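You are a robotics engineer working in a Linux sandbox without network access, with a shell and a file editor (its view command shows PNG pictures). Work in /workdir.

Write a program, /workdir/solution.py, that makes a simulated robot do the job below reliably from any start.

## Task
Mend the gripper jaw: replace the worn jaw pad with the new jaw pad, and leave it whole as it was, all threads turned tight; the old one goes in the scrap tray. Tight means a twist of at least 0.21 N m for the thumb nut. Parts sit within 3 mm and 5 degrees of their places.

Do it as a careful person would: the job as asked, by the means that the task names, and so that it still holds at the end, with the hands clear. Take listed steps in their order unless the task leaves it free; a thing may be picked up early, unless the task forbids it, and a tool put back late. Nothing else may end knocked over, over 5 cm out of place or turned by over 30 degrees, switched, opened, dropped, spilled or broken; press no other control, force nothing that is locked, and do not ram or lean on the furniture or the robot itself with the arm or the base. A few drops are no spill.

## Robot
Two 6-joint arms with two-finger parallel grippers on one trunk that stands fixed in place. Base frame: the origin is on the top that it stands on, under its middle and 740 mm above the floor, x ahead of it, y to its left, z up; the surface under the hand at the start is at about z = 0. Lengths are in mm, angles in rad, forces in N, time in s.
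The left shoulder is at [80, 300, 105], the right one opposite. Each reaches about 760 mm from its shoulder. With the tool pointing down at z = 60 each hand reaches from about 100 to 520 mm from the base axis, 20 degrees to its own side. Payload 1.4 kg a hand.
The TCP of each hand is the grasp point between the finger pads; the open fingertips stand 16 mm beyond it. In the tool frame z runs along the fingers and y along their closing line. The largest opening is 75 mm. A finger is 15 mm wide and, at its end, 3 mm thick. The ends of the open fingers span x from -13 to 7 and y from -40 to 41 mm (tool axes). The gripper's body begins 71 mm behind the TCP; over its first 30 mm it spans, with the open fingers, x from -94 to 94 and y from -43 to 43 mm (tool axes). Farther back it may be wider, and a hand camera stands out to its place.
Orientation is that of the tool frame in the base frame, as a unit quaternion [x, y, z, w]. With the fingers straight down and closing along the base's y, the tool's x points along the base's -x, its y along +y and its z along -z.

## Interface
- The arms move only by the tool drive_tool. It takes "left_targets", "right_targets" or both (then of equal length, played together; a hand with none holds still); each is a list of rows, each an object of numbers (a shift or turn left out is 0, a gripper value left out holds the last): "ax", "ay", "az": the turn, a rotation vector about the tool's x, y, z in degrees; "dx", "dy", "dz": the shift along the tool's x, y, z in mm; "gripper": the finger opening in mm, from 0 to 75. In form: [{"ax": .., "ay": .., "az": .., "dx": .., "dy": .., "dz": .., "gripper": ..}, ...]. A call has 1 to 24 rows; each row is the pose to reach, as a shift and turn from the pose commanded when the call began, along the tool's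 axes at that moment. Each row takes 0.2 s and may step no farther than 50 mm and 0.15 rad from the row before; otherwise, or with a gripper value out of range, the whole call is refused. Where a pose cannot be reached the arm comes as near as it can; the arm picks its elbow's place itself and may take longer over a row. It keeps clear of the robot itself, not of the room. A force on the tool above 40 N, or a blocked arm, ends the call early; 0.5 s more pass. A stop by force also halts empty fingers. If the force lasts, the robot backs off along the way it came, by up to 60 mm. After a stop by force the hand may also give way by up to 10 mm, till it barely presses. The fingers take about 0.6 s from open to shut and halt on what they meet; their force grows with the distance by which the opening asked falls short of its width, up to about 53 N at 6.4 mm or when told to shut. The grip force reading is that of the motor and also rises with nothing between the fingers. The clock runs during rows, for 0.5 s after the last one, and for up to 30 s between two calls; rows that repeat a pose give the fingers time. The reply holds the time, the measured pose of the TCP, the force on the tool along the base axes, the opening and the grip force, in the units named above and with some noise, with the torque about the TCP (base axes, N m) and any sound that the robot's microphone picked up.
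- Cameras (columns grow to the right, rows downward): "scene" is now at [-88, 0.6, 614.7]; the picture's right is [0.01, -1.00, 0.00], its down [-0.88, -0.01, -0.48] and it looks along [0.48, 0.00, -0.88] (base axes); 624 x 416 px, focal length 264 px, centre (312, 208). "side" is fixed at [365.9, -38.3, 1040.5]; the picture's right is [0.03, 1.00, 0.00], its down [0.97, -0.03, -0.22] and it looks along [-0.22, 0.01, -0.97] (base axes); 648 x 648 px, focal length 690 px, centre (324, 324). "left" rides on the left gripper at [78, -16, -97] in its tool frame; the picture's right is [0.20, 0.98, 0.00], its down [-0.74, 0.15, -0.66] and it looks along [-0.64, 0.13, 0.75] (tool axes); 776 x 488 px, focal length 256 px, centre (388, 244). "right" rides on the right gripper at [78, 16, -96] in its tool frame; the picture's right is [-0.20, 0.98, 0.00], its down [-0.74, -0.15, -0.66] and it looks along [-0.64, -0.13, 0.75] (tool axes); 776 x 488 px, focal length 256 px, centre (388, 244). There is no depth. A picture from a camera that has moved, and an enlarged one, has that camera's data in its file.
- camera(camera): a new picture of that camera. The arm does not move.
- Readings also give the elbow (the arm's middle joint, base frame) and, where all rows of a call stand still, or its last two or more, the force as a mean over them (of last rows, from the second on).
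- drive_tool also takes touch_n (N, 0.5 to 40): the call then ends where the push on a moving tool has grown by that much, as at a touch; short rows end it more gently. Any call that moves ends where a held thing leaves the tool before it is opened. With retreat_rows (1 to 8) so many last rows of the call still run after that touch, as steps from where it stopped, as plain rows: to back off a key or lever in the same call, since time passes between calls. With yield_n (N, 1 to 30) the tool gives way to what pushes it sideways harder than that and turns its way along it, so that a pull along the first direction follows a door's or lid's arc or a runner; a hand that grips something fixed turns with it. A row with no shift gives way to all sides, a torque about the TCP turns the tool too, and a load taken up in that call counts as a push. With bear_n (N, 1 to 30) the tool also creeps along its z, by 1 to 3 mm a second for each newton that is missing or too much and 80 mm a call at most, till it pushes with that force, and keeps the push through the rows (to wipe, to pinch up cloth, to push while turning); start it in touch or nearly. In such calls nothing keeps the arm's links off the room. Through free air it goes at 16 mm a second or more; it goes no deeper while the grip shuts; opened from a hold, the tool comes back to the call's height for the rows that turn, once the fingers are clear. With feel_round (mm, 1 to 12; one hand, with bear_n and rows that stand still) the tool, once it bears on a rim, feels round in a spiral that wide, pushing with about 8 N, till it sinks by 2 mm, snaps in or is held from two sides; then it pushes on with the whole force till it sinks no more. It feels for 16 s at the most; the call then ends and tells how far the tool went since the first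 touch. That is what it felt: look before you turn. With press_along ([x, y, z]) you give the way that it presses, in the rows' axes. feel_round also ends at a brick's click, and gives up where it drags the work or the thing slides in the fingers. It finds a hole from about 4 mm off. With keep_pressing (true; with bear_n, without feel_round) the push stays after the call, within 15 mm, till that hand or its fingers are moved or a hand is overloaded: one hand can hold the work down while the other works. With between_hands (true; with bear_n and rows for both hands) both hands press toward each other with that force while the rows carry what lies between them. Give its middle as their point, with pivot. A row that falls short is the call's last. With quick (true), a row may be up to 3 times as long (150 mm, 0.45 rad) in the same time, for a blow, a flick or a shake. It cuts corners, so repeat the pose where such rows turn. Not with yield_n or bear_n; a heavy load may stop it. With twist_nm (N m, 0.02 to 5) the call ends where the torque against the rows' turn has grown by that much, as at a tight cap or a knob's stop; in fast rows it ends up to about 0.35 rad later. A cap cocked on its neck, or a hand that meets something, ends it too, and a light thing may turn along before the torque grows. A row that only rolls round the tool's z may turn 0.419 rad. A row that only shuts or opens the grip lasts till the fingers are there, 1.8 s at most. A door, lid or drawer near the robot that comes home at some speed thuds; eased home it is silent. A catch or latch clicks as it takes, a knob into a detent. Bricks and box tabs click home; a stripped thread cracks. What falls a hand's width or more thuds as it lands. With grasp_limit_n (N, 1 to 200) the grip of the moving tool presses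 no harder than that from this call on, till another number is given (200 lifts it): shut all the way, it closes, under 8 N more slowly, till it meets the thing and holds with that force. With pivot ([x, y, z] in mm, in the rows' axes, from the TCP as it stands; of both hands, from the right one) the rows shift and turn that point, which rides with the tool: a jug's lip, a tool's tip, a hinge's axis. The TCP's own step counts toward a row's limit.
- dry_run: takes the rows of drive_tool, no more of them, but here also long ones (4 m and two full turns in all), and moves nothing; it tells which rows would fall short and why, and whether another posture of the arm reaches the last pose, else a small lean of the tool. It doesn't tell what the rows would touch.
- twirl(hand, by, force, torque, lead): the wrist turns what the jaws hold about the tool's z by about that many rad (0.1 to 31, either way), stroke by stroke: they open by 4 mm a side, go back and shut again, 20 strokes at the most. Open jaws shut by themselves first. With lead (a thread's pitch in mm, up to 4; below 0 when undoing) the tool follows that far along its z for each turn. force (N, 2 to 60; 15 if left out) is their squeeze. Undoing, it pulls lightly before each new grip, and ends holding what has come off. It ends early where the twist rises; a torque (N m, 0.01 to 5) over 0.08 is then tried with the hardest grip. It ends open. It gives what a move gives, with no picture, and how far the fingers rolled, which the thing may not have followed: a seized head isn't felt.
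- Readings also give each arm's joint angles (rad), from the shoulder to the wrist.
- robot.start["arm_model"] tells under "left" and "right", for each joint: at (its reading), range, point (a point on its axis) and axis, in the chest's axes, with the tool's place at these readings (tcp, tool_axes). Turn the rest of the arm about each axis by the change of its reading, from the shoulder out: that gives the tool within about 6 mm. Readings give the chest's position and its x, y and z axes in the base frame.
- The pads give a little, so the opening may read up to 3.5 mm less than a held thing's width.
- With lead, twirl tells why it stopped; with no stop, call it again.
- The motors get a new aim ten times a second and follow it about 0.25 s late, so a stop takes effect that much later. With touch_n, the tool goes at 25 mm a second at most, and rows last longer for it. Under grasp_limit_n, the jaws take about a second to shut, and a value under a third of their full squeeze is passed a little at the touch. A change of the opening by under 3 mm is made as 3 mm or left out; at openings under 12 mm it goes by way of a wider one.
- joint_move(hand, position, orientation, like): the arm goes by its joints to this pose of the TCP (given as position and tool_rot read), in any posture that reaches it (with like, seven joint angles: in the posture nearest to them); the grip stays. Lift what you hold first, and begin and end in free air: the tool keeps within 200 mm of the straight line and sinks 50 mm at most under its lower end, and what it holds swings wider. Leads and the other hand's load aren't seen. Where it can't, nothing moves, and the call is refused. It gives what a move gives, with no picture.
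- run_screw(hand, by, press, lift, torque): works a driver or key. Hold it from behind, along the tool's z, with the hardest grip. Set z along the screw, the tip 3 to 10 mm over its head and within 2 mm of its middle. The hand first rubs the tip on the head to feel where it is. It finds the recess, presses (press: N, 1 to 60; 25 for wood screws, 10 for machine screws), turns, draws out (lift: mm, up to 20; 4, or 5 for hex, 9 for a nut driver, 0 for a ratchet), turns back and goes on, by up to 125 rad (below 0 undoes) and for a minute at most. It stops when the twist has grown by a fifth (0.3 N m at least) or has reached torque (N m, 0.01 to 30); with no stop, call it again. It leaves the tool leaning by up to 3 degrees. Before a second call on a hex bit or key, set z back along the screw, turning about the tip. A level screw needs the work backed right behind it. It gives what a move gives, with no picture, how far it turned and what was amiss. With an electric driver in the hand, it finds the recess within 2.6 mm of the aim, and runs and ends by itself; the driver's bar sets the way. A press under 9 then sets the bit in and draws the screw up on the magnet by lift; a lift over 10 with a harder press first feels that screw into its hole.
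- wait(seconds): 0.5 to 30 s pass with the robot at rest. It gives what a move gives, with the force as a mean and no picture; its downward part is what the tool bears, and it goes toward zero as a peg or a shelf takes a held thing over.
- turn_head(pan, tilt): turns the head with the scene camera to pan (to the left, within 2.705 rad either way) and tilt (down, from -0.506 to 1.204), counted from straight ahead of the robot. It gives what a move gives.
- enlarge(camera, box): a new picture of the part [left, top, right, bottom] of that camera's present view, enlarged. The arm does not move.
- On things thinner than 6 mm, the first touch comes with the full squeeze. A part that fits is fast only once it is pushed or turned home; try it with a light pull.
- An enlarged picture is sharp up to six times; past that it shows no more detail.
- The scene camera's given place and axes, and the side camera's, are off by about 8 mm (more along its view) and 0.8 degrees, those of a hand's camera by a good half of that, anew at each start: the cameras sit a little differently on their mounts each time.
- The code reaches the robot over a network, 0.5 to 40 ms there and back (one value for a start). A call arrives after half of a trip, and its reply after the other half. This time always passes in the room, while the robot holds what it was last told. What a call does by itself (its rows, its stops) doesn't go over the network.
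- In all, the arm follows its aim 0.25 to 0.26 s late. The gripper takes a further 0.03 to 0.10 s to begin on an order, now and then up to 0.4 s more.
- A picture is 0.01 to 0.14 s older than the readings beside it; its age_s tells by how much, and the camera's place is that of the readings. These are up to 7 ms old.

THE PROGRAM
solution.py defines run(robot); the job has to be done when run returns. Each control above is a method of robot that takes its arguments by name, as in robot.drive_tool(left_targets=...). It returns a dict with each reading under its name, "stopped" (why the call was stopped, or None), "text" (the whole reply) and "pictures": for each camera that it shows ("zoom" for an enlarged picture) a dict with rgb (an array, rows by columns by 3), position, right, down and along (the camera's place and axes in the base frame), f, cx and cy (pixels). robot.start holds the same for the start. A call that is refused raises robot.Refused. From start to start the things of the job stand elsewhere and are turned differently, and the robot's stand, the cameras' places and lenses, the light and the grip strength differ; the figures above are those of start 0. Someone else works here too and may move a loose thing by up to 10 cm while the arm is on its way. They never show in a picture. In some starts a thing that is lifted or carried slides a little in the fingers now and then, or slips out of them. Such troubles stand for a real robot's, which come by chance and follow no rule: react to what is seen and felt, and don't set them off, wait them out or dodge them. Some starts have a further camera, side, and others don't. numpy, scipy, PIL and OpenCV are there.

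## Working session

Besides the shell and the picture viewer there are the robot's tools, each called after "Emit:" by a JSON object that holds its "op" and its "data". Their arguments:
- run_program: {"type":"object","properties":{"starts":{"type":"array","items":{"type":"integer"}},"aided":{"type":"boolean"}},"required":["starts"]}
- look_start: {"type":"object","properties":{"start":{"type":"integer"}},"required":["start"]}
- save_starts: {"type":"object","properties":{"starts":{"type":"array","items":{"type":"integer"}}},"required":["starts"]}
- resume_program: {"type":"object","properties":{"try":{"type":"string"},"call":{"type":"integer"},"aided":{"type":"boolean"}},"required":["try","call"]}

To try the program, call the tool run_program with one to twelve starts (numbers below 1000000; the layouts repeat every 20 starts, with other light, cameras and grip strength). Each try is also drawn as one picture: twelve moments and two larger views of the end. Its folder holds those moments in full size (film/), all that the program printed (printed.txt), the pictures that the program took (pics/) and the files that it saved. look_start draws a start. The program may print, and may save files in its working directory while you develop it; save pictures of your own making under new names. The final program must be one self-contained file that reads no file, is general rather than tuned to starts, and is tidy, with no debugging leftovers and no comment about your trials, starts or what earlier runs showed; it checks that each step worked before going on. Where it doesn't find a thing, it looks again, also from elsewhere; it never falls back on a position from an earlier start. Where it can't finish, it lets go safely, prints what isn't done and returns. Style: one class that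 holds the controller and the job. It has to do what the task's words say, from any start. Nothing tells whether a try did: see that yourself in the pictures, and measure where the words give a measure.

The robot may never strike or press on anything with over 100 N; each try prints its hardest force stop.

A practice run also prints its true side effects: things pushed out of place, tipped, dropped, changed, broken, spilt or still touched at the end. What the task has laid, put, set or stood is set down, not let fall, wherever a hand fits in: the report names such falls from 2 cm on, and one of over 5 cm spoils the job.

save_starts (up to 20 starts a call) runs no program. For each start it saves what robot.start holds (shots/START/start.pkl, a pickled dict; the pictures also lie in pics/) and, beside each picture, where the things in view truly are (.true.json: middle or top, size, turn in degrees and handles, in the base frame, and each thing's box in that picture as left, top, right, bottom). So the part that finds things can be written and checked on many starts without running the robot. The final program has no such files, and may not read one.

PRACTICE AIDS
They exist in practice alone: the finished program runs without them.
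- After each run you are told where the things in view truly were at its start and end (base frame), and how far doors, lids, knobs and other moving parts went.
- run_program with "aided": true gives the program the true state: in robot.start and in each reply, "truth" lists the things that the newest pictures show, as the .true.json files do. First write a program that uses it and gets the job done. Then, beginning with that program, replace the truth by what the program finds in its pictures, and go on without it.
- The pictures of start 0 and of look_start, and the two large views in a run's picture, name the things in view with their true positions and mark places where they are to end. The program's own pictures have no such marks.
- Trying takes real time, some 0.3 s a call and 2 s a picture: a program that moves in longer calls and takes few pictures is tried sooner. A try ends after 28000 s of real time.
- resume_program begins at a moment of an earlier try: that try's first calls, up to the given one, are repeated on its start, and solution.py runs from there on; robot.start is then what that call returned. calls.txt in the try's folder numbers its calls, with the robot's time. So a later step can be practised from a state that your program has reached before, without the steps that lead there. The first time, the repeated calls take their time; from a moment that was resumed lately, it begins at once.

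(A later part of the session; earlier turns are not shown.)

```bash
cd /workdir/dev; cat src/a_geometry.py src/b_vision.py
```

```text
"""Replaces the worn pad of a gripper jaw.

Every thing is a set of convex solids whose outlines are fitted to the pictures. The fixture is the
reference: each look at it corrects a Kalman filter of the errors in the arm's readings."""
from contextlib import suppress
from functools import lru_cache
from itertools import product
from types import SimpleNamespace

import cv2
import numpy as np
from numpy.linalg import inv as inverse
from scipy.spatial import ConvexHull
from scipy.spatial.transform import Rotation

# Rough colours of the materials, compared as brightness, red-green and yellow-blue on a log scale.
PAINTS = dict(table=(175, 150, 110), blue=(42, 70, 97), steel=(150, 140, 125), black=(53, 50, 46),
              brass=(134, 97, 26), orange=(180, 80, 28), brown=(110, 72, 47), red=(150, 25, 20),
              finger=(42, 40, 38))
PAINT = {name: i for i, name in enumerate(PAINTS)}
OPPONENT = np.array([[1 / 3, 1 / 3, 1 / 3], [1.6, -1.6, 0], [0.8, 0.8, -1.6]], np.float32)
SHADES = np.log(np.array(list(PAINTS.values())) + 12.0) @ OPPONENT.T
MAP_ORIGIN, MAP_SIZE = (100, 700), (750, 1400)


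def pose(position=(0, 0, 0), turn=(0, 0, 0)):
    """A 4 x 4 pose from a position and a rotation vector or matrix."""
    out = np.eye(4)
    turn = np.asarray(turn, float)
    out[:3, :3] = turn if turn.ndim == 2 else cv2.Rodrigues(turn)[0]
    out[:3, 3] = position
    return out


def carry(a, points):
    return np.asarray(points, float) @ a[:3, :3].T + a[:3, 3]


def rotvec(a):
    return Rotation.from_matrix(a[:3, :3]).as_rotvec()


def gap(a, b):
    """The shift and turn, in base axes, that lead from pose a to pose b."""
    return np.r_[b[:3, 3] - a[:3, 3], rotvec(b[:3, :3] @ a[:3, :3].T)]


def nudge(a, step):
    return pose(a[:3, 3] + step[:3], pose(turn=step[3:])[:3, :3] @ a[:3, :3])


def raised(a, by):
    return pose((0, 0, by)) @ a


def spin(degrees):
    return pose(turn=(0, 0, np.radians(degrees)))


def heading(a):
    """The direction of a pose's x axis, seen from above, in degrees."""
    return np.degrees(np.arctan2(a[1, 0], a[0, 0]))


def tilt(a):
    return np.degrees(np.arccos(np.clip(a[2, 2], -1, 1)))


def slant(tool):
    """How far a tool's fingers point away from straight down, in degrees."""
    return 180 - tilt(tool)


def wrap(degrees):
    return (degrees + 180) % 360 - 180


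def downward(position, yaw, lean=0):
    """A tool pose with the fingers down, the camera toward yaw and the hand leaning that way."""
    return pose(position) @ spin(yaw) @ pose(turn=(np.pi, 0, 0)) @ pose(turn=(0, -np.radians(lean), 0))


def squared(offset):
    """The nearest pose in the tool's frame with a thing, or a rail of it, square between the fingers."""
    up = offset[:3, 2] * [1, 0, 1] / np.linalg.norm(offset[[0, 2], 2])
    across = np.array([0, np.copysign(1, offset[1, 0]), 0])
    return pose((offset[0, 3], RAIL * round(offset[1, 3] / RAIL), offset[2, 3]),
                np.column_stack([across, np.cross(up, across), up]))


def solid(points, paint, traced=True):
    """A convex solid; one that is not traced only hides what lies behind it."""
    points = np.asarray(points, float)
    hull = ConvexHull(points)
    edges = [(*sorted(set(hull.simplices[i]) & set(hull.simplices[j])), i, j)
             for i, near in enumerate(hull.neighbors) for j in near
             if i < j and hull.equations[i, :3] @ hull.equations[j, :3] < 1 - 1e-9]
    edges = np.array(edges)
    middle = (points.min(0) + points.max(0)) / 2
    return dict(points=points, planes=np.unique(hull.equations.round(7), axis=0), ends=edges[:, :2],
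                faces=hull.equations[edges[:, 2:]], paint=PAINT[paint], traced=traced,
                middle=middle, radius=np.linalg.norm(points - middle, axis=1).max())


def block(x, y, z, paint, bevel=0.0, traced=True):
    """A box between the given limits, with its edges bevelled."""
    corners = np.array([(a, b, c) for a in x for b in y for c in z], float)
    if bevel:
        inward = np.sign(corners.mean(0) - corners) * bevel
        corners = np.vstack([corners + inward * keep for keep in 1 - np.eye(3)])
    return solid(corners, paint, traced)


def drum(x, y, radius, z, paint, traced=True):
    angles = np.arange(28) * 2 * np.pi / 28
    return solid([(x + radius * np.cos(a), y + radius * np.sin(a), h) for a in angles for h in z],
                 paint, traced)


def wire(shapes, spacing):
    """Points along the edges of some solids."""
    points = np.vstack([np.linspace(a, b, 2 + int(np.linalg.norm(a - b) / spacing))
                        for shape in shapes for a, b in shape['points'][shape['ends']]])
    return points[np.unique((points / spacing).round(), axis=0, return_index=True)[1]]


def cells(points):
    """The places of points in a map of the work area that has a cell for each millimetre."""
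    return np.clip(points[..., :2] + MAP_ORIGIN, 0, np.array(MAP_SIZE) - 1).astype(np.int32)


def cover(chart, points, value):
    cv2.fillConvexPoly(chart, cv2.convexHull(cells(points)[:, ::-1].copy()), value)


def lookup(chart, points):
    return chart[tuple(np.moveaxis(cells(points), -1, 0))]


def headroom(relief, points):
    """How far a set of points stays above a map of heights."""
    return (points[..., 2] - lookup(relief, points)).min(-1)


@lru_cache
def hand_points(opening):
    """Points on the edges of the fingers and, with a margin, of the gripper's body, the camera and the wrist."""
    fingers = [shape for shape in finger_shapes(opening) if shape['traced']]
    section = ((-100, -110), (-100, -48), (-55, -37), (8, -50), (8, -110))
    body = [solid([(x, side * (opening / 2 + 27), z) for x, z in section for side in (1, -1)], 'finger'),
            block((0, 103), (-35, 35), (-135, -88), 'finger'), drum(-44, 0, 75, (-230, -148), 'finger')]
    return np.vstack([wire(fingers, 3), wire(body, 8)])


def finger_shapes(opening):
    tip = np.array([[5.4, 0, 16], [-4.5, 0, 16], [6.3, 2.5, 16.2]])
    knee = np.array([[-15.2, -0.1, 4.5], [6.3, 8, -14.8], [6, -0.2, 7.7]])
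    root = np.array([[-62.6, 2.8, -49.7], [7.6, 24.2, -55], [-1.3, 2, -55]])
    shapes = [block((-100, 12), (-75, 75), (-110, -54), 'finger', traced=False)]
    for side in (1, -1):
        for points in (np.vstack([tip, knee]), np.vstack([knee, root])):
            shapes.append(solid((points + [0, opening / 2, 0]) * [1, side, 1], 'finger'))
    shapes += [block((-66, -25), (side * opening / 2 - 28, side * opening / 2 + 28), (-60, -47), 'finger',
                     traced=False) for side in (1, -1)]
    return shapes


def camera_pose(picture):
    return pose(picture['position'], rotvec(np.transpose([picture[k] for k in ('right', 'down', 'along')])))


def dulled(picture):
    """A picture with the glints on brass painted over."""
    red, green, blue = np.moveaxis(picture['rgb'], -1, 0)
    glint = (red > 245) & (green > 185) & (blue < 0.65 * green)
    return dict(picture, rgb=np.where(glint[..., None], np.uint8(PAINTS['brass']), picture['rgb']))


def project(picture, points):
    """Pixels of points that are given in the camera's frame."""
    return points[..., :2] / points[..., 2:] * picture['f'] + [picture['cx'], picture['cy']]


def shows(picture, points):
    ahead = carry(inverse(picture['pose']), points)
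    pixels = project(picture, ahead)
    return (ahead[:, 2] > 0).all() and (pixels > 0).all() and (pixels < picture['rgb'].shape[1::-1]).all()


def rays(picture, pixels):
    flat = (np.asarray(pixels, float) - [picture['cx'], picture['cy']]) / picture['f']
    return np.concatenate([flat, np.ones(flat.shape[:-1] + (1,))], axis=-1)


def cast(bodies, directions):
    """Depth and paint of what each ray from the camera meets first."""
    depth = np.full(len(directions), np.inf)
    paint = np.zeros(len(directions), int)
    for shapes, at in bodies.values():
        eye = inverse(at)[:3, 3]
        along = directions @ at[:3, :3]
        unit = along / np.linalg.norm(along, axis=1, keepdims=True)
        for shape in shapes:
            to = shape['middle'] - eye
            near = np.flatnonzero(to @ to - (unit @ to) ** 2 < shape['radius'] ** 2)
            if not len(near):
                continue
            slope = along[near] @ shape['planes'][:, :3].T
            slope[slope == 0] = 1e-12
            reach = -(shape['planes'][:, :3] @ eye + shape['planes'][:, 3]) / slope
            enter = np.where(slope < 0, reach, -np.inf).max(1)
            leave = np.where(slope > 0, reach, np.inf).min(1)
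            hit = (enter < leave) & (enter > 0) & (enter < depth[near])
            depth[near[hit]], paint[near[hit]] = enter[hit], shape['paint']
    return depth, paint


def in_view(picture, bodies):
    """Some bodies, and the hands as they stood for a picture, in the camera's frame."""
    return {name: (shapes, inverse(picture['pose']) @ at)
            for name, (shapes, at) in {**picture['hands'], **bodies}.items()}


def outline(picture, bodies, moving, spacing):
    """Points on the visible outlines of the moving bodies, in the camera's frame, with their outward
    normals in the picture and the colour contrast that is to be expected across them."""
    bodies = in_view(picture, bodies)
    found = [np.zeros((0, 6))]
    for shapes, at in (bodies[name] for name in moving):
        eye = np.append(inverse(at)[:3, 3], 1)
        for shape in shapes:
            front = shape['faces'] @ eye > 0
            ends = shape['ends'][front[:, 0] != front[:, 1]]
            if not shape['traced'] or not len(ends):
                continue
            corners = carry(at, shape['points'])
            a, b = corners[ends[:, 0]], corners[ends[:, 1]]
            length = np.linalg.norm(b - a, axis=1) * picture['f'] / np.maximum((a + b)[:, 2] / 2, 60)
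            count = np.ceil(np.clip(length / spacing, 0.5, 150)).astype(int)
            edge = np.repeat(np.arange(len(ends)), count)
            share = (np.arange(len(edge)) - np.repeat(np.cumsum(count) - count, count) + 0.5) / count[edge]
            across = np.cross(a, b)[edge]
            across *= -np.sign(across @ corners.mean(0))[:, None]
            found.append(np.column_stack([a[edge] + (b - a)[edge] * share[:, None], across[:, :2],
                                          np.full(len(edge), shape['paint'])]))
    found = np.vstack(found)
    found = found[found[:, 2] > 25]
    pixels = project(picture, found[:, :3])
    height, width = picture['rgb'].shape[:2]
    inside = ((pixels > 4) & (pixels < [width - 4, height - 4])).all(1)
    found, pixels = found[inside], pixels[inside]
    normals = found[:, 3:5] / np.linalg.norm(found[:, 3:5], axis=1, keepdims=True)
    depth, paint = (x.reshape(4, -1) for x in cast(bodies, rays(
        picture, np.vstack([pixels + k * normals for k in (-0.05, 0.05, -2.5, 2.5)]))))
    seen = ((depth[0] > found[:, 2] - 3) & (depth[1] > found[:, 2] - 0.5) & (paint[0] == found[:, 5])
            & (paint[0] != paint[1]) & (paint[2] == paint[0]) & (paint[3] == paint[1]))
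    contrast = SHADES[paint[1]] - SHADES[paint[0]]
    seen &= np.linalg.norm(contrast, axis=1) > 0.4
    return found[seen, :3], normals[seen], contrast[seen]


def profiles(picture, pixels, normals, contrast, stride, half):
    """How well each place along each normal matches its expected edge, and the edge strength."""
    blurred = picture.setdefault('blurred', {})
    if stride not in blurred:
        blurred[stride] = cv2.GaussianBlur(picture['rgb'].astype(np.float32), (0, 0), 0.65 * stride)
    steps = np.arange(-half - 2, half + 3) * stride
    lines = pixels[:, None] + steps[None, :, None] * normals[:, None] - 0.5
    sideways = (normals[:, ::-1] * [1, -1])[:, None] * 1.3 * stride
    colour = sum(cv2.remap(blurred[stride], (lines + k * sideways).astype(np.float32), None, cv2.INTER_LINEAR,
                           borderMode=cv2.BORDER_REPLICATE) for k in (-1, 0, 1)) / 3
    shade = np.log(colour + 12) @ OPPONENT.T
    jump = shade[:, 4:] - shade[:, :-4]
    size = np.linalg.norm(contrast, axis=1)[:, None]
    along = np.einsum('nsc,nc->ns', jump, contrast) / size
    agreement = np.clip(along / (np.linalg.norm(jump, axis=2) + 0.03), 0, 1)
    match = np.clip(along / (0.6 * size), 0, 1) * agreement ** 2
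    strength = np.linalg.norm(colour[:, 3:-1] - colour[:, 1:-3], axis=2)
    return match, strength


def coarse_step(slope, match, spread, state, sigma):
    """The motion, sought by sampling, that puts most outline points on matching edges."""
    random = np.random.default_rng(0)
    pick = slice(None, None, 1 + len(slope) // 350)
    slope, match = slope[pick], np.ascontiguousarray(match[pick], np.float32)
    mean, scatter = np.zeros(6), np.diag(spread ** 2) * 1.5
    for blur in (4, 3, 2.2, 1.6, 1.2, 1, 0.8):
        wide = cv2.GaussianBlur(cv2.dilate(match, np.ones((1, 2 * int(blur / 2) + 1))), (21, 1), blur)
        wide[:, [0, -1]] = 0
        tries = random.multivariate_normal(mean, scatter, 1200, method='cholesky')
        places = np.clip(tries @ slope.T + 40.5, 0, 80).astype(int)
        score = wide[np.arange(len(slope)), places].mean(1) - 0.002 * (((state + tries) / sigma) ** 2).sum(1)
        best = tries[np.argsort(score)[-40:]]
        mean, scatter = best.mean(0), 1.6 * np.cov(best.T) + np.diag(spread ** 2) * 1e-4
    return mean


def fine_step(slope, match, strength, state, sigma):
    """A robust least-squares step onto the nearest edges, the share of points that then lie on one,
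    and the step's covariance."""
    index = np.arange(len(slope))
    peak = (strength[:, 1:-1] >= strength[:, :-2]) & (strength[:, 1:-1] > strength[:, 2:])
    worth = peak * match[:, 1:-1] * np.sqrt(strength[:, 1:-1]) * np.exp(-np.arange(-5, 6) ** 2 / 40)
    at = worth.argmax(1) + 1
    before, top, after = (strength[index, at + k] for k in (-1, 0, 1))
    offset = at - 6 + np.clip(0.5 * (before - after) / np.minimum(before - 2 * top + after, -1e-6), -1, 1)
    trust = np.where((worth.max(1) > 0) & (match[index, at] > 0.15), np.minimum(2 * match[index, at], 1), 0)
    step = np.zeros(6)
    for scale in (3, 2, 1.5, 1, 1):
        weight = trust / (1 + ((offset - slope @ step) / scale) ** 2) / 9
        normal = slope.T @ (slope * weight[:, None]) + np.diag(sigma ** -2)
        step = np.linalg.solve(normal, slope.T @ (weight * offset) - state / sigma ** 2)
    found = (trust > 0) & (np.abs(offset - slope @ step) < 2)
    return step, found.sum() / max(len(found), 60), inverse(normal)


def fit(pictures, bodies, moving, frame, sigma):
    """Moves some bodies as one until their outlines lie on the pictures' edges.

    The motion is sought along and about the axes of frame, with the given standard deviations. Returns
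    the motion, the share of the outline that was found in the pictures, and the motion's covariance."""
    sigma = np.asarray(sigma, float)
    state, spread = np.zeros(6), sigma
    motion, share, doubt = np.eye(4), 0.0, np.diag(sigma ** 2)
    for coarse in (True, True, False, False, False):
        moved = {name: (shapes, motion @ at if name in moving else at) for name, (shapes, at) in bodies.items()}
        rows = []
        for picture in pictures:
            points, normals, contrast = outline(picture, moved, moving, 8 if coarse else 5)
            if len(points) < 4:
                continue
            axes = inverse(picture['pose']) @ frame @ pose(state[:3])
            pull = np.column_stack([normals, -(normals * points[:, :2]).sum(1) / points[:, 2]])
            pull *= picture['f'] / points[:, 2:]
            slope = np.hstack([pull @ axes[:3, :3], np.cross(points - axes[:3, 3], pull) @ axes[:3, :3]])
            span = 3 * np.percentile(np.linalg.norm(slope * spread, axis=1), 80)
            stride, half = (int(np.clip(np.ceil(span / 40), 1, 8)), 40) if coarse else (1, 6)
            rows.append((slope / stride, *profiles(picture, project(picture, points), normals, contrast,
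                                                   stride, half)))
        if not rows:
            return np.eye(4), 0.0, np.diag(sigma ** 2)
        slope, match, strength = (np.vstack(part) for part in zip(*rows))
        if coarse:
            step, spread = coarse_step(slope, match, spread, state, sigma), spread * 0.35
        else:
            step, share, doubt = fine_step(slope, match, strength, state, sigma)
        state = state + step
        motion = frame @ pose(state[:3], state[3:]) @ inverse(frame)
    return motion, share, doubt


def classify(rgb):
    """The paint of each pixel, with the table as the measure of the light; hue tells brown from shadows."""
    shade = np.log(rgb + 12.0) @ OPPONENT.T
    table = np.linalg.norm(shade - SHADES[PAINT['table']], axis=2) < 0.7
    if table.sum() > 500:
        shade += SHADES[PAINT['table']] - np.median(shade[table], axis=0)
    paints = np.linalg.norm((shade[:, :, None] - SHADES[:-1]) * [0.6, 1, 1], axis=3).argmin(2)
    by_hue = np.take([PAINT['table'], PAINT['brown'], PAINT['red']], np.digitize(shade[..., 1], (0.36, 1)))
    return np.where(paints == PAINT['brown'], by_hue, paints)


def top_view(picture, height):
    """The work area seen from above, as if all of it lay at this height: its points and their paints."""
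    x, y = np.meshgrid(np.arange(-60, 620, GRID), np.arange(-600, 600, GRID), indexing='ij')
    points = np.dstack([x, y, np.full(x.shape, height)])
    ahead = carry(inverse(picture['pose']), points)
    ahead[..., 2] = np.maximum(ahead[..., 2], 1)
    pixels = (project(picture, ahead) - 0.5).astype(np.float32)
    seen = ((pixels >= 0) & (pixels <= np.array(picture['rgb'].shape[1::-1]) - 1)).all(2)
    return points, np.where(seen, classify(cv2.remap(picture['rgb'], pixels, None, cv2.INTER_LINEAR)), -1)


def candidates(picture, kind, allowed):
    """The three level poses at which a patch of a thing's paint and size best stands out from its surroundings."""
    points, paints = top_view(picture, kind.level)
    mask, size = (paints == PAINT[kind.paint]).astype(np.float32), kind.size
    reach = int(np.hypot(*size) / 2 / GRID) + 8
    u, v = np.mgrid[-reach:reach + 1, -reach:reach + 1] * GRID
    yaws = [0] if size[0] == size[1] else range(-90, 90, 6)
    scores = []
    for c, s in zip(np.cos(np.radians(yaws)), np.sin(np.radians(yaws))):
        beyond = np.maximum(np.abs(c * u + s * v) - size[0] / 2, np.abs(c * v - s * u) - size[1] / 2)
        inside, around = beyond < 0, (beyond > 4) & (beyond < 16)
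        scores.append(cv2.filter2D(mask, -1, (inside / inside.sum() - around / around.sum()).astype(np.float32)))
    score, best = np.max(scores, axis=0) * allowed(points), np.argmax(scores, axis=0)
    found = []
    while len(found) < 3 and score.max() > 0.15:
        peak = np.unravel_index(score.argmax(), score.shape)
        found.append(pose((*points[peak][:2], 0)) @ spin(yaws[best[peak]]))
        score[np.linalg.norm(points - points[peak], axis=2) < min(max(size) * 0.8, 180)] = 0
    return found


def silhouette(picture, bodies, paint):
    """A measure for points that are meant to lie on a thing of this paint: 1 where the picture shows
    that paint, down to -1 at a given distance from it, and in between where known bodies hide them."""
    small = cv2.resize(picture['rgb'], None, fx=1 / 3, fy=1 / 3, interpolation=cv2.INTER_AREA)
    height, width = small.shape[:2]
    pixels = 3 * np.dstack(np.meshgrid(np.arange(width), np.arange(height))).reshape(-1, 2) + 1.5
    depth, known = (x.reshape(height, width) for x in cast(in_view(picture, bodies), rays(picture, pixels)))
    other = (classify(small) != PAINT[paint]) | (known == PAINT[paint]) | (known == PAINT['finger'])
    away = np.minimum(cv2.distanceTransform(other.astype(np.uint8), cv2.DIST_L2, 3), width) * 3 / picture['f']
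    away, depth = np.pad(away, 1), np.pad(depth, 1)

    def measure(points, distance):
        ahead = np.maximum(carry(inverse(picture['pose']), points), (-np.inf, -np.inf, 1))
        column, row = np.moveaxis(np.clip(project(picture, ahead) / 3 + 1, 0, [width + 1, height + 1]), -1, 0)
        cell, far = (row.astype(int), column.astype(int)), ahead[..., 2]
        return np.where(far < depth[cell] + 4, 1 - 2 * np.minimum(away[cell] * far / distance, 1), 0.3)
    return measure


def likely_poses(silhouettes, relief, kind, near):
    """The poses in which a thing rests low on something and fits into its silhouettes, with their scores.

    One is sought, by hill climbing, for each way that it lies flat and each that it leans; the best is first."""
    random, points, found = np.random.default_rng(0), kind.wire - kind.core, []
    arms = np.hypot(*np.abs(points).max(0)[[[1, 0, 0], [2, 2, 1]]])
    relief = cv2.erode(relief, np.ones((5, 5)))
    for roll, leans in product(np.radians(kind.rests), (False, True)):
        turns = Rotation.from_euler('yxz', random.normal((roll, 0, 0), (0.4 * leans, 0.15 * leans, 9), (900, 3)))
        places = random.normal(near, 18 + arms[2] / 6, (900, 3))
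        for stride in np.geomspace(10, 0.5, 14):
            clouds = points @ turns.inv().as_matrix()
            places[:, 2] -= headroom(relief, clouds + places[:, None])
            clouds += places[:, None]
            score = np.mean([measure(clouds, 3 + 2 * stride).mean(1) for measure in silhouettes], axis=0)
            parents = np.repeat(np.argsort(clouds[..., 2].mean(1) / 300 - score)[:10], 24)
            steps = random.normal(0, stride, (240, 7)) * random.random((240, 1)) * (np.arange(240) % 24 > 0)[:, None]
            places = places[parents] + steps[:, :3]
            turns = (Rotation.from_euler('z', steps[:, 6:] / arms[2]) * turns[parents]
                     * Rotation.from_rotvec(leans * steps[:, 3:6] / arms))
        found.append((score[parents[0]], pose(places[0], turns[0].as_matrix()) @ pose(-kind.core), leans))
    return sorted(found, key=lambda option: -option[0])
```

```bash
cd /workdir/dev; cat src/c_things.py src/d_control.py
```

```text
def pad_shapes(paint, width=30.0, sunk=False):
    """The solids of a rubber pad. It gets narrower in a grip, and a pocket hides its flange's sides."""
    k = width / 30
    body = [(k * x * side, y * end, z) for x, y, z in ((15, 49, 4), (15, 49, 20), (13.8, 48.6, 24.5))
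            for side in (1, -1) for end in (1, -1)]
    return [block((-22 * k, 22 * k), (-56, 56), (3.7 * sunk, 4), paint), solid(body, paint),
            block((-13 * k, 13 * k), (-46.5, 46.5), (24.5, 26), paint)]


def ring(outer, inner, z, paint):
    """Four blocks round an opening; outer and inner are half sizes."""
    return [shape for k in (1, -1) for shape in (
        block((-outer[0], outer[0]), (k * inner[1], k * outer[1]), z, paint),
        block((k * inner[0], k * outer[0]), (-inner[1], inner[1]), z, paint))]


def tray_shapes():
    rim = np.vstack([drum(x, y, 8.5, (3, 34.3), 'red')['points'] for x in (-46, 46) for y in (-76, 76)])
    walls = [rim[k * rim[:, axis] > limit] for axis, limit in ((0, 51), (1, 81)) for k in (1, -1)]
    corners = [rim[(j * rim[:, 0] > 49) & (k * rim[:, 1] > 79)] for j in (1, -1) for k in (1, -1)]
    return [solid(points, 'red') for points in walls + corners + [np.minimum(rim, (99, 99, TRAY_FLOOR))]]


def thing(shapes, paint, size, level, **handling):
    """A kind of thing: its solids (origin under its middle, length along y), and the paint, size and
    height of the patch that it shows from above."""
    return SimpleNamespace(shapes=shapes, paint=paint, size=size, level=level, **handling,
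                           points=np.vstack([shape['points'] for shape in shapes]))


def part(shapes, paint, size, level, core, **handling):
    """A kind of thing that is handled.

    core: the height of the middle of a grip
    grips: for each grip its turn about the thing's length, its place across the thing, the width between the
        fingers, and how far the TCP stays short of the core; the plain grip from above is the first
    leans, shifts: the turns of the grip about its closing line, and its places along the length
    spare: how much shallower than a plain one a grip may be
    turns: the turns about its upright axis after which the thing looks the same
    rests: the turns about its length at which it can lie flat
    squeeze: the force of the grip
    rim, play: how far above its seat it meets a rim; how far beside and above that seat it is still home"""
    return thing(shapes, paint, size, level, wire=wire(shapes, max(size) / 25 + 3), core=np.array([0, 0, core]),
                 **handling)


def pad(paint):
    return part(pad_shapes(paint), paint, (44, 112), 12, core=13,
                grips=((0, 0, 29, 9.5), (14, 0, 29, 13), (-14, 0, 29, 13), (90, 0, 25, 9.5), (-90, 0, 25, 9.5),
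                       (180, 0, 43, 19)),
                leans=LEANS, shifts=(0, 39, -39), spare=10, turns=(0, 180), rests=(0, 110, 180),
                squeeze=35, rim=4, play=(1.9, 3.3))


STUD = {'left': 90, 'right': -90}
STUD_TOP, POCKET_FLOOR, BODY_TOP, FRAME_TOP, TRAY_FLOOR, PITCH = 55, 29, 33, 43, 4, 1.25
RAIL, NUT_SPAN, NUT_HOLD = 21, 27, 20
FULL_GRIP, SPARE_WIDTH = 200, 17
LEANS = (0, 10, -10, 20, -20, 28)
NUT = part([drum(0, 0, 14, (11, 24), 'brass'), drum(0, 0, 7.6, (0, 11), 'brass')], 'brass', (26, 26), 18,
           core=17.5, grips=((0, 0, NUT_SPAN, 2.5),), leans=(0, 15, -15, 28, -28, *range(40, 321, 5)), shifts=(0,),
           spare=12, turns=range(0, 360, 30), rests=(0, 90, 180), squeeze=FULL_GRIP, rim=12, play=(3, 9.5))
THINGS = {
    'fixture': thing([block((-45, 85), (-150, 150), (0, 10), 'blue', 1.8),
                      block((-30, 30), (-125, 125), (10, POCKET_FLOOR), 'steel')]
                     + ring((29.8, 124.8), (23, 57), (POCKET_FLOOR, BODY_TOP - 0.2), 'steel')
                     + [block((30, 76), (y - 16, y + 16), (10, 23), 'steel', 2.7) for y in (45, -45)]
                     + [drum(0, y, 3.9, (BODY_TOP, 54.5), 'steel') for y in STUD.values()],
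                     'blue', (130, 300), 10),
    'leaflet': thing([block((x, 195), (-220, 220), (0, 2 * x + 10), 'steel', traced=False) for x in range(0, 135, 10)],
                     'steel', (20, 420), 0),
    'tray': thing(tray_shapes(), 'red', (110, 170), 18),
    'frame': part(ring((26, 110), (16, 50), (0, 10), 'black'), 'black', (52, 220), 8,
                  core=5, grips=((0, 0, 52, 14), (0, RAIL, 10, 14), (0, -RAIL, 10, 14), (90, 0, 10, 14),
                                 (-90, 0, 10, 14)), leans=LEANS, shifts=(0, 30, -30, 70, -70),
                  spare=2, turns=(0, 180), rests=(0,), squeeze=FULL_GRIP, rim=22, play=(3, 5)),
    'worn pad': pad('brown'), 'new pad': pad('orange'),
    'left nut': NUT, 'right nut': NUT}
SEATS = {'worn pad': (0, 0, POCKET_FLOOR), 'new pad': (0, 0, POCKET_FLOOR), 'frame': (0, 0, BODY_TOP),
         'left nut': (0, STUD['left'], FRAME_TOP), 'right nut': (0, STUD['right'], FRAME_TOP)}


def relabelled(name, at, former):
    """Of the poses that look alike: a nut's with a level x axis, a frame's that is most like its former."""
    core = THINGS[name].core
    if THINGS[name] is NUT:
        turn = spin(np.degrees(np.arctan2(at[0, 2], -at[1, 2]))) @ pose(turn=(np.radians(tilt(at)), 0, 0))
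        return pose(carry(at, core)) @ turn @ pose(-core)
    if name == 'frame' and at[2, 2] < 0:
        at = at @ pose(2 * core, (0, np.pi, 0))
    return at @ spin(180 * (at[:3, 1] @ former[:3, 1] < 0))


def is_plain(name, grasp):
    """Whether a grasp comes from a thing's top, over its middle."""
    return slant(grasp) < 35 and (np.abs(carry(inverse(grasp), THINGS[name].core)[:2]) < (20, 10)).all()


def grasp_of(kind, grip, turn=0, shift=0, lean=0):
    """The tool's pose in a thing's frame."""
    side, across, _, short = grip
    return (spin(turn) @ pose(kind.core + (across, shift, 0), (0, np.radians(side), 0))
            @ downward((0, 0, 0), 90, lean) @ pose((0, 0, -short)))


HANDS = ('left', 'right')
JOINTS = [0, 1, 3, 4, 5, 6]
# Errors of an arm's readings: six joint offsets, two sags, the base's place, and play at the tool.
PLAY = np.array([0.7, 0.7, 0.7, 0.005, 0.005, 0.005])
ERROR = np.r_[0, -0.025, 0, 0, 0, 0, 0.025, 0.015, np.zeros(9)]
ERROR_SIGMA = np.r_[0.02, 0.015, 0.02, 0.025, 0.04, 0.06, 0.008, 0.008, 14, 12, 3, PLAY]
# Balls (x, y, z, radius) in the tool's frame that cover the hand.
HAND_BALLS = np.array([[0, 0, 0, 42], [75, 0, -100, 45], [-44, 0, -85, 65], [-44, 0, -170, 85]])
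POST, FOOT = (-15, 0), (40, 105)
GRID = 3.0
CRUISE = 98
SWEEP = 97
THREAD_START = 49.7
TIGHT, FIRM = 0.21, 0.35
CLEARANCE = 14
# How far a thing may be from where it is thought to be: shifts and turns in its own axes.
SEATED = (1.5, 1.5, 0.4, 0.004, 0.004, 0.015)
NEAR = (4, 4, 2, 0.015, 0.015, 0.04)
WIDE = (8, 8, 4, 0.03, 0.03, 0.06)
SHIFTED = (2, 2, 2, 0.01, 0.01, 0.01)
FLAT = (5, 5, 1.2, 0.01, 0.01, 0.15)
ASKEW = (3, 3, 3, 0.06, 0.06, 0.06)
CLEARING = [('left nut', 'on the table'), ('right nut', 'on the table'), ('frame', 'on the table')]
MENDING = [('worn pad', 'in the tray'), ('new pad', 'home'), ('frame', 'home'),
           ('left nut', 'home'), ('left nut', 'run down'), ('right nut', 'home'), ('right nut', 'run down'),
           ('right nut', 'snug'), ('left nut', 'tight'), ('right nut', 'tight')]


class Mender:
    def __init__(self, robot):
        self.robot = robot
        self.now = robot.start
        self.arms = robot.start['arm_model']
        self.chest = pose(robot.start['chest position'], np.transpose(robot.start['chest axes']))
        self.mount = {hand: inverse(self.read(hand)) @ camera_pose(robot.start['pictures'][hand])
                      for hand in HANDS}
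        self.head_error = np.eye(4)
        self.error = {hand: ERROR for hand in HANDS}
        self.doubt = {hand: np.diag(ERROR_SIGMA ** 2) for hand in HANDS}
        self.lying = {}
        self.bare = np.zeros(MAP_SIZE, np.uint8)
        self.held = {}
        self.span = {hand: NUT_SPAN for hand in HANDS}
        self.active = None
        self.drag = {}
        self.turned = set()
        self.tries = 0

    # ---- The arms

    def call(self, control, **arguments):
        try:
            reply = getattr(self.robot, control)(**arguments)
        except self.robot.Refused as refusal:
            raise RuntimeError(f'the robot refused a call: {refusal}') from refusal
        if 'left_position' in reply:
            self.now = reply
        return reply

    def read(self, hand):
        return pose(self.now[hand + '_position'], Rotation.from_quat(self.now[hand + '_tool_rot']).as_matrix())

    def joints(self, hand):
        return np.array(self.now[hand + '_joint angles'])[JOINTS]

    def width(self, hand):
        return self.now[hand + '_gripper_width']

    def base(self, hand):
        return carry(self.chest, self.arms[hand]['point'][0])[:2]

    def bearing(self, hand, point):
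        """The direction from the arm's base to a point, in degrees."""
        x, y = point[:2] - self.base(hand)
        return np.degrees(np.arctan2(y, x))

    def chain(self, hand, joints):
        """The tool's pose as it reads at these joint angles, its Jacobian, and how the errors move it."""
        arm, at, points, axes = self.arms[hand], self.chest, [], []
        for index, angle in zip(JOINTS, joints):
            axis = np.array(arm['axis'][index]) / np.linalg.norm(arm['axis'][index])
            point = np.array(arm['point'][index])
            points.append(carry(at, point))
            axes.append(at[:3, :3] @ axis)
            at = at @ pose(point, axis * (angle - arm['at'][index])) @ pose(-point)
        at = at @ pose(arm['tcp'], rotvec(np.transpose(arm['tool_axes'])))
        points, axes = np.array(points), np.array(axes)
        jacobian = np.vstack([np.cross(axes, at[:3, 3] - points).T, axes.T])
        load = (np.cross((points[4] + at[:3, 3]) / 2 - points, [0, 0, -1]) * axes).sum(1) / 300
        return at, jacobian, np.hstack([jacobian, (jacobian * load)[:, 1:3], np.eye(6)[:, :3], np.eye(6)])

    def tool(self, hand):
        """Where the tool truly is."""
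        return nudge(self.read(hand), self.chain(hand, self.joints(hand))[2] @ self.error[hand])

    def solve(self, hand, goal, joints):
        """The joint angles that bring the tool to goal, the readings' error there, and the miss."""
        weight = np.array([1, 1, 1, 200, 200, 200])
        for _ in range(25):
            at, jacobian, effect = self.chain(hand, joints)
            miss = gap(nudge(at, effect @ self.error[hand]), goal) * weight
            if np.linalg.norm(miss) < 0.05:
                break
            slope = jacobian * weight[:, None]
            step = np.linalg.solve(slope.T @ slope + 25 * np.eye(6), slope.T @ miss)
            joints = joints + step / max(1, np.abs(step).max() / 0.4)
        return joints, effect @ self.error[hand], np.linalg.norm(miss)

    def posture(self, hand, goal):
        """Joint angles that come near a pose, with the elbow up and the wrist above the fingers."""
        axes, bearing = self.arms[hand]['axis'], self.bearing(hand, carry(goal, HAND_BALLS[3, :3]))
        roll = wrap(heading(goal) - bearing - 180)
        return np.array([np.radians(bearing) * np.sign(axes[0][2]), 0.3, 1.7, 1.1, np.pi / 2,
                         np.radians(roll) * np.sign(axes[6][2])])

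    def tipped(self, hand, goal):
        """A pose, tipped about the TCP as far as it takes to keep the wrist's pitch within its range."""
        for _ in range(6):
            joints = self.solve(hand, goal, self.posture(hand, goal))[0]
            excess = joints[3] - self.arms[hand]['range'][JOINTS[3]][1] + 0.04
            if excess < 0.01:
                break
            goal = nudge(goal, np.r_[0, 0, 0, -min(0.7 * excess, 0.15) * self.chain(hand, joints)[1][3:, 3]])
        return goal

    def ease(self, hand, goal):
        """How far a pose stays from the joints' limits, the head's post and the arms' feet; at -1 it is barred."""
        joints = self.posture(hand, goal)
        if abs(joints[5]) > 2.35:
            return -1.0
        joints, _, miss = self.solve(hand, goal, joints)
        low, high = np.array(self.arms[hand]['range'])[JOINTS].T
        balls, radii = carry(goal, HAND_BALLS[:, :3])[:, :2], HAND_BALLS[:, 3]
        post = min(*np.linalg.norm(balls - POST, axis=1) - radii - 30,
                   *np.linalg.norm(np.linspace(self.base(hand), balls[3], 12) - POST, axis=1) - 85)
        base = self.base('left' if goal[1, 3] > 0 else 'right')
        foot = min(*np.linalg.norm(balls - base, axis=1) - radii - 45,
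                   np.linalg.norm(np.maximum(np.abs(balls[0] - base) - FOOT, 0)) - 32)
        return -1.0 if miss > 1 or post < 0 else min(*(joints - low), *(high - joints), post / 100, foot / 100)

    def rows(self, hand, steps, control='drive_tool', **options):
        """Drives by poses that are given in the frame of the present command."""
        opening = {'gripper': options.pop('gripper')} if 'gripper' in options else {}
        rows, turn = [], np.zeros(3)
        for step in steps:
            short = rotvec(step)
            long = short * (1 - 2 * np.pi / max(np.linalg.norm(short), 0.1))
            turn = min(short, long, key=lambda option: np.linalg.norm(option - turn))
            rows.append(dict(zip(('dx', 'dy', 'dz', 'ax', 'ay', 'az'),
                                 np.r_[step[:3, 3], np.degrees(turn)].tolist()), **opening))
        return self.call(control, **{hand + '_targets': rows}, **options)

    def steps(self, hand, path):
        """Turns poses of the true tool into steps from the present command."""
        joints, back = self.joints(hand), inverse(self.read(hand))
        for goal in path:
            joints, error, _ = self.solve(hand, goal, joints)
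            yield back @ nudge(goal, -error)

    def follow(self, hand, path, **options):
        """Leads the true tool through these poses; returns why it stopped early, if it did."""
        while path:
            steps, reached = [np.eye(4)], 0
            for goal in self.steps(hand, path[:24]):
                start, step = steps[-1], gap(steps[-1], goal)
                parts = int(np.ceil(max(np.linalg.norm(step[:3]) / 45, np.linalg.norm(step[3:]) / 0.149, 1)))
                if len(steps) + parts > 25 and reached:
                    break
                steps += [nudge(start, step * (k + 1) / parts) for k in range(parts)]
                reached += 1
            reply, path = self.rows(hand, steps[1:25], **options), path[reached:]
            if reply['stopped'] or 'out of reach' in reply['text']:
                return reply['stopped'] or 'out of reach'
        return None

    def reaches(self, hand, goal, margin):
        """Asks the robot whether the hand, as far open as it is, can come down to a pose and all round it."""
        path = self.route(hand, raised(goal, 45))
        path = path[::1 + len(path) // 14] + [raised(goal, 45)]
        path += [pose((x * margin, y * margin, z)) @ goal
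                 for z in (20, -2) for x, y in ((1, 0), (0, 1), (-1, 0), (0, -1))]
        return 'fall short' not in self.rows(hand, self.steps(hand, path), 'dry_run')['text']

    def line(self, hand, goal, stride=25, **options):
        start = self.tool(hand)
        step = gap(start, goal)
        count = int(np.ceil(max(np.linalg.norm(step[:3]) / stride, np.linalg.norm(step[3:]) / 0.12, 1)))
        return self.follow(hand, [nudge(start, step * (k + 1) / count) for k in range(count)], **options)

    def settle(self, hand, goal, within, tries=4, **options):
        """Goes to a pose, and corrects what friction leaves over; tells whether nothing was in the way."""
        for _ in range(tries):
            tool = self.tool(hand)
            miss = gap(tool, goal)
            shift, turn = np.linalg.norm(miss[:3] * [1, 1, 0.6]), np.degrees(np.linalg.norm(miss[3:]))
            if shift < within and turn < within:
                break
            if (self.line(hand, nudge(tool, miss * np.repeat([0.7 if shift < 4 else 1, turn > 0.8], 3)), **options)
                    or self.now[hand + '_force'][2] > 10):
                return False
        return True

    def rise(self, hand, height, **options):
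        for _ in range(3):
            start = self.tool(hand)
            lifts = np.linspace(0, height - start[2, 3], 2 + int(abs(height - start[2, 3]) / 25))[1:]
            if lifts[-1] < 3 or self.follow(hand, [self.tipped(hand, raised(start, by)) for by in lifts], **options):
                break

    def route(self, hand, goal):
        """A way over everything to a pose: straight, but round the arm's base and within the roll's range."""
        height = max(self.carrying_height(hand), self.carrying_height(hand, goal), goal[2, 3])
        start, base = self.tool(hand), self.base(hand)
        ends = []
        for at in (start, goal):
            wrist, tip = self.bearing(hand, carry(at, HAND_BALLS[3, :3])), self.bearing(hand, at[:3, 3])
            roll = wrap(heading(at) - wrist - 180) + wrap(wrist - tip)
            ends.append(np.r_[at[:2, 3], np.linalg.norm(at[:2, 3] - base), roll,
                              rotvec(inverse(downward(at[:3, 3], heading(at))) @ at)])
        swing = abs(self.bearing(hand, start[:3, 3]) - self.bearing(hand, goal[:3, 3]))
        step = ends[1] - ends[0]
        count = int(np.ceil(max(np.linalg.norm(step[:2]) / 28, (swing + abs(step[3])) / 7.5, 2)))
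        path = []
        for share in np.arange(1, count + 1) / count:
            now = ends[0] + step * share
            out = now[:2] - base
            point = base + out * max(1, min(now[2], 230) / np.linalg.norm(out))
            path.append(downward((*point, height), self.bearing(hand, point) + 180 + now[3]) @ pose(turn=now[4:]))
        path[:-1] = [self.before_leaflet(hand, at) for at in path[:-1]]
        return [self.tipped(hand, at) for at in path + ([goal] if abs(goal[2, 3] - height) > 2 else [])]

    def bulk(self, hand):
        """Points on the hand and its load, in the tool's frame."""
        if hand not in self.held:
            return hand_points(40)
        name, offset = self.held[hand]
        return np.vstack([hand_points(40), carry(offset, THINGS[name].wire)])

    def before_leaflet(self, hand, tool):
        """A pose, drawn back as far as it takes to keep the hand and its load off the leaflet."""
        if 'leaflet' not in self.lying:
            return tool
        leaflet = self.lying['leaflet']
        x, y, z = carry(inverse(leaflet) @ tool, self.bulk(hand)).T
        return pose(-leaflet[:3, 0] * max(0, (x + 10 - z / 2 - np.maximum(np.abs(y) - 230, 0)).max())) @ tool

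    def cruise(self, hand, goal, **options):
        """Goes over everything to a pose; tells whether it got there."""
        self.rise(hand, self.carrying_height(hand))
        path = self.route(hand, goal)
        self.follow(hand, path, **options)
        return np.linalg.norm(gap(self.tool(hand), path[-1]) * np.repeat([1, 100], 3)) < 30

    def carrying_height(self, hand, tool=None):
        """The TCP's height at which the hand and its load, turned as in this pose, pass over everything."""
        tool = self.tool(hand) if tool is None else tool
        top = max([STUD_TOP] + [self.corners(name)[:, 2].max() for name in SEATS if name in self.lying])
        return max(0 if hand in self.held else CRUISE, top + CLEARANCE - (self.bulk(hand) @ tool[2, :3]).min())

    def over(self, hand, goal):
        """The pose at the carrying height over a pose of the tool."""
        return raised(goal, max(0, self.carrying_height(hand, goal) - goal[2, 3]))

    def use(self, hand):
        """Clears the other hand out of the way."""
        if self.active not in (None, hand):
            self.rest(self.active)
        self.active = hand

    def rest(self, hand, bearing=50):
        """Takes the hand aside; where the robot itself bars the straight way, the arm goes by its joints."""
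        bearing *= np.sign(self.base(hand)[1])
        goal = downward(carry(pose((*self.base(hand), 0)) @ spin(bearing), (215, 0, 115)), bearing + 180)
        if not (self.cruise(hand, goal) or self.cruise(hand, goal)):
            self.call('joint_move', hand=hand, position=goal[:3, 3].tolist(),
                      orientation=Rotation.from_matrix(goal[:3, :3]).as_quat().tolist(),
                      like=np.insert(self.posture(hand, goal), 2, 0).tolist())
        self.active = None

    def grip(self, hand, opening, force=FULL_GRIP):
        self.rows(hand, [np.eye(4)], gripper=opening, grasp_limit_n=force)

    def gripped(self, hand):
        return -6 < self.width(hand) - self.span[hand] < 3.5

    def release(self, hand):
        self.grip(hand, self.span[hand] + SPARE_WIDTH)

    def press(self, hand, force, **options):
        """Presses straight down till the tool sinks no more."""
        for _ in range(1 if options else 9):
            start = self.tool(hand)
            self.rows(hand, [np.eye(4)] * 7, bear_n=force, press_along=(-start[2, :3]).tolist(), **options)
            if self.now['stopped'] or self.tool(hand)[2, 3] > start[2, 3] - 3:
                break

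    def unload(self, hand):
        """Gives way to the force on the tool, so that the hand does not jump when it opens."""
        for _ in range(2):
            force = np.array(self.now[hand + '_force'])
            if np.linalg.norm(force) > 5:
                self.line(hand, pose(force * min(0.7, 12 / np.linalg.norm(force))) @ self.tool(hand))
```

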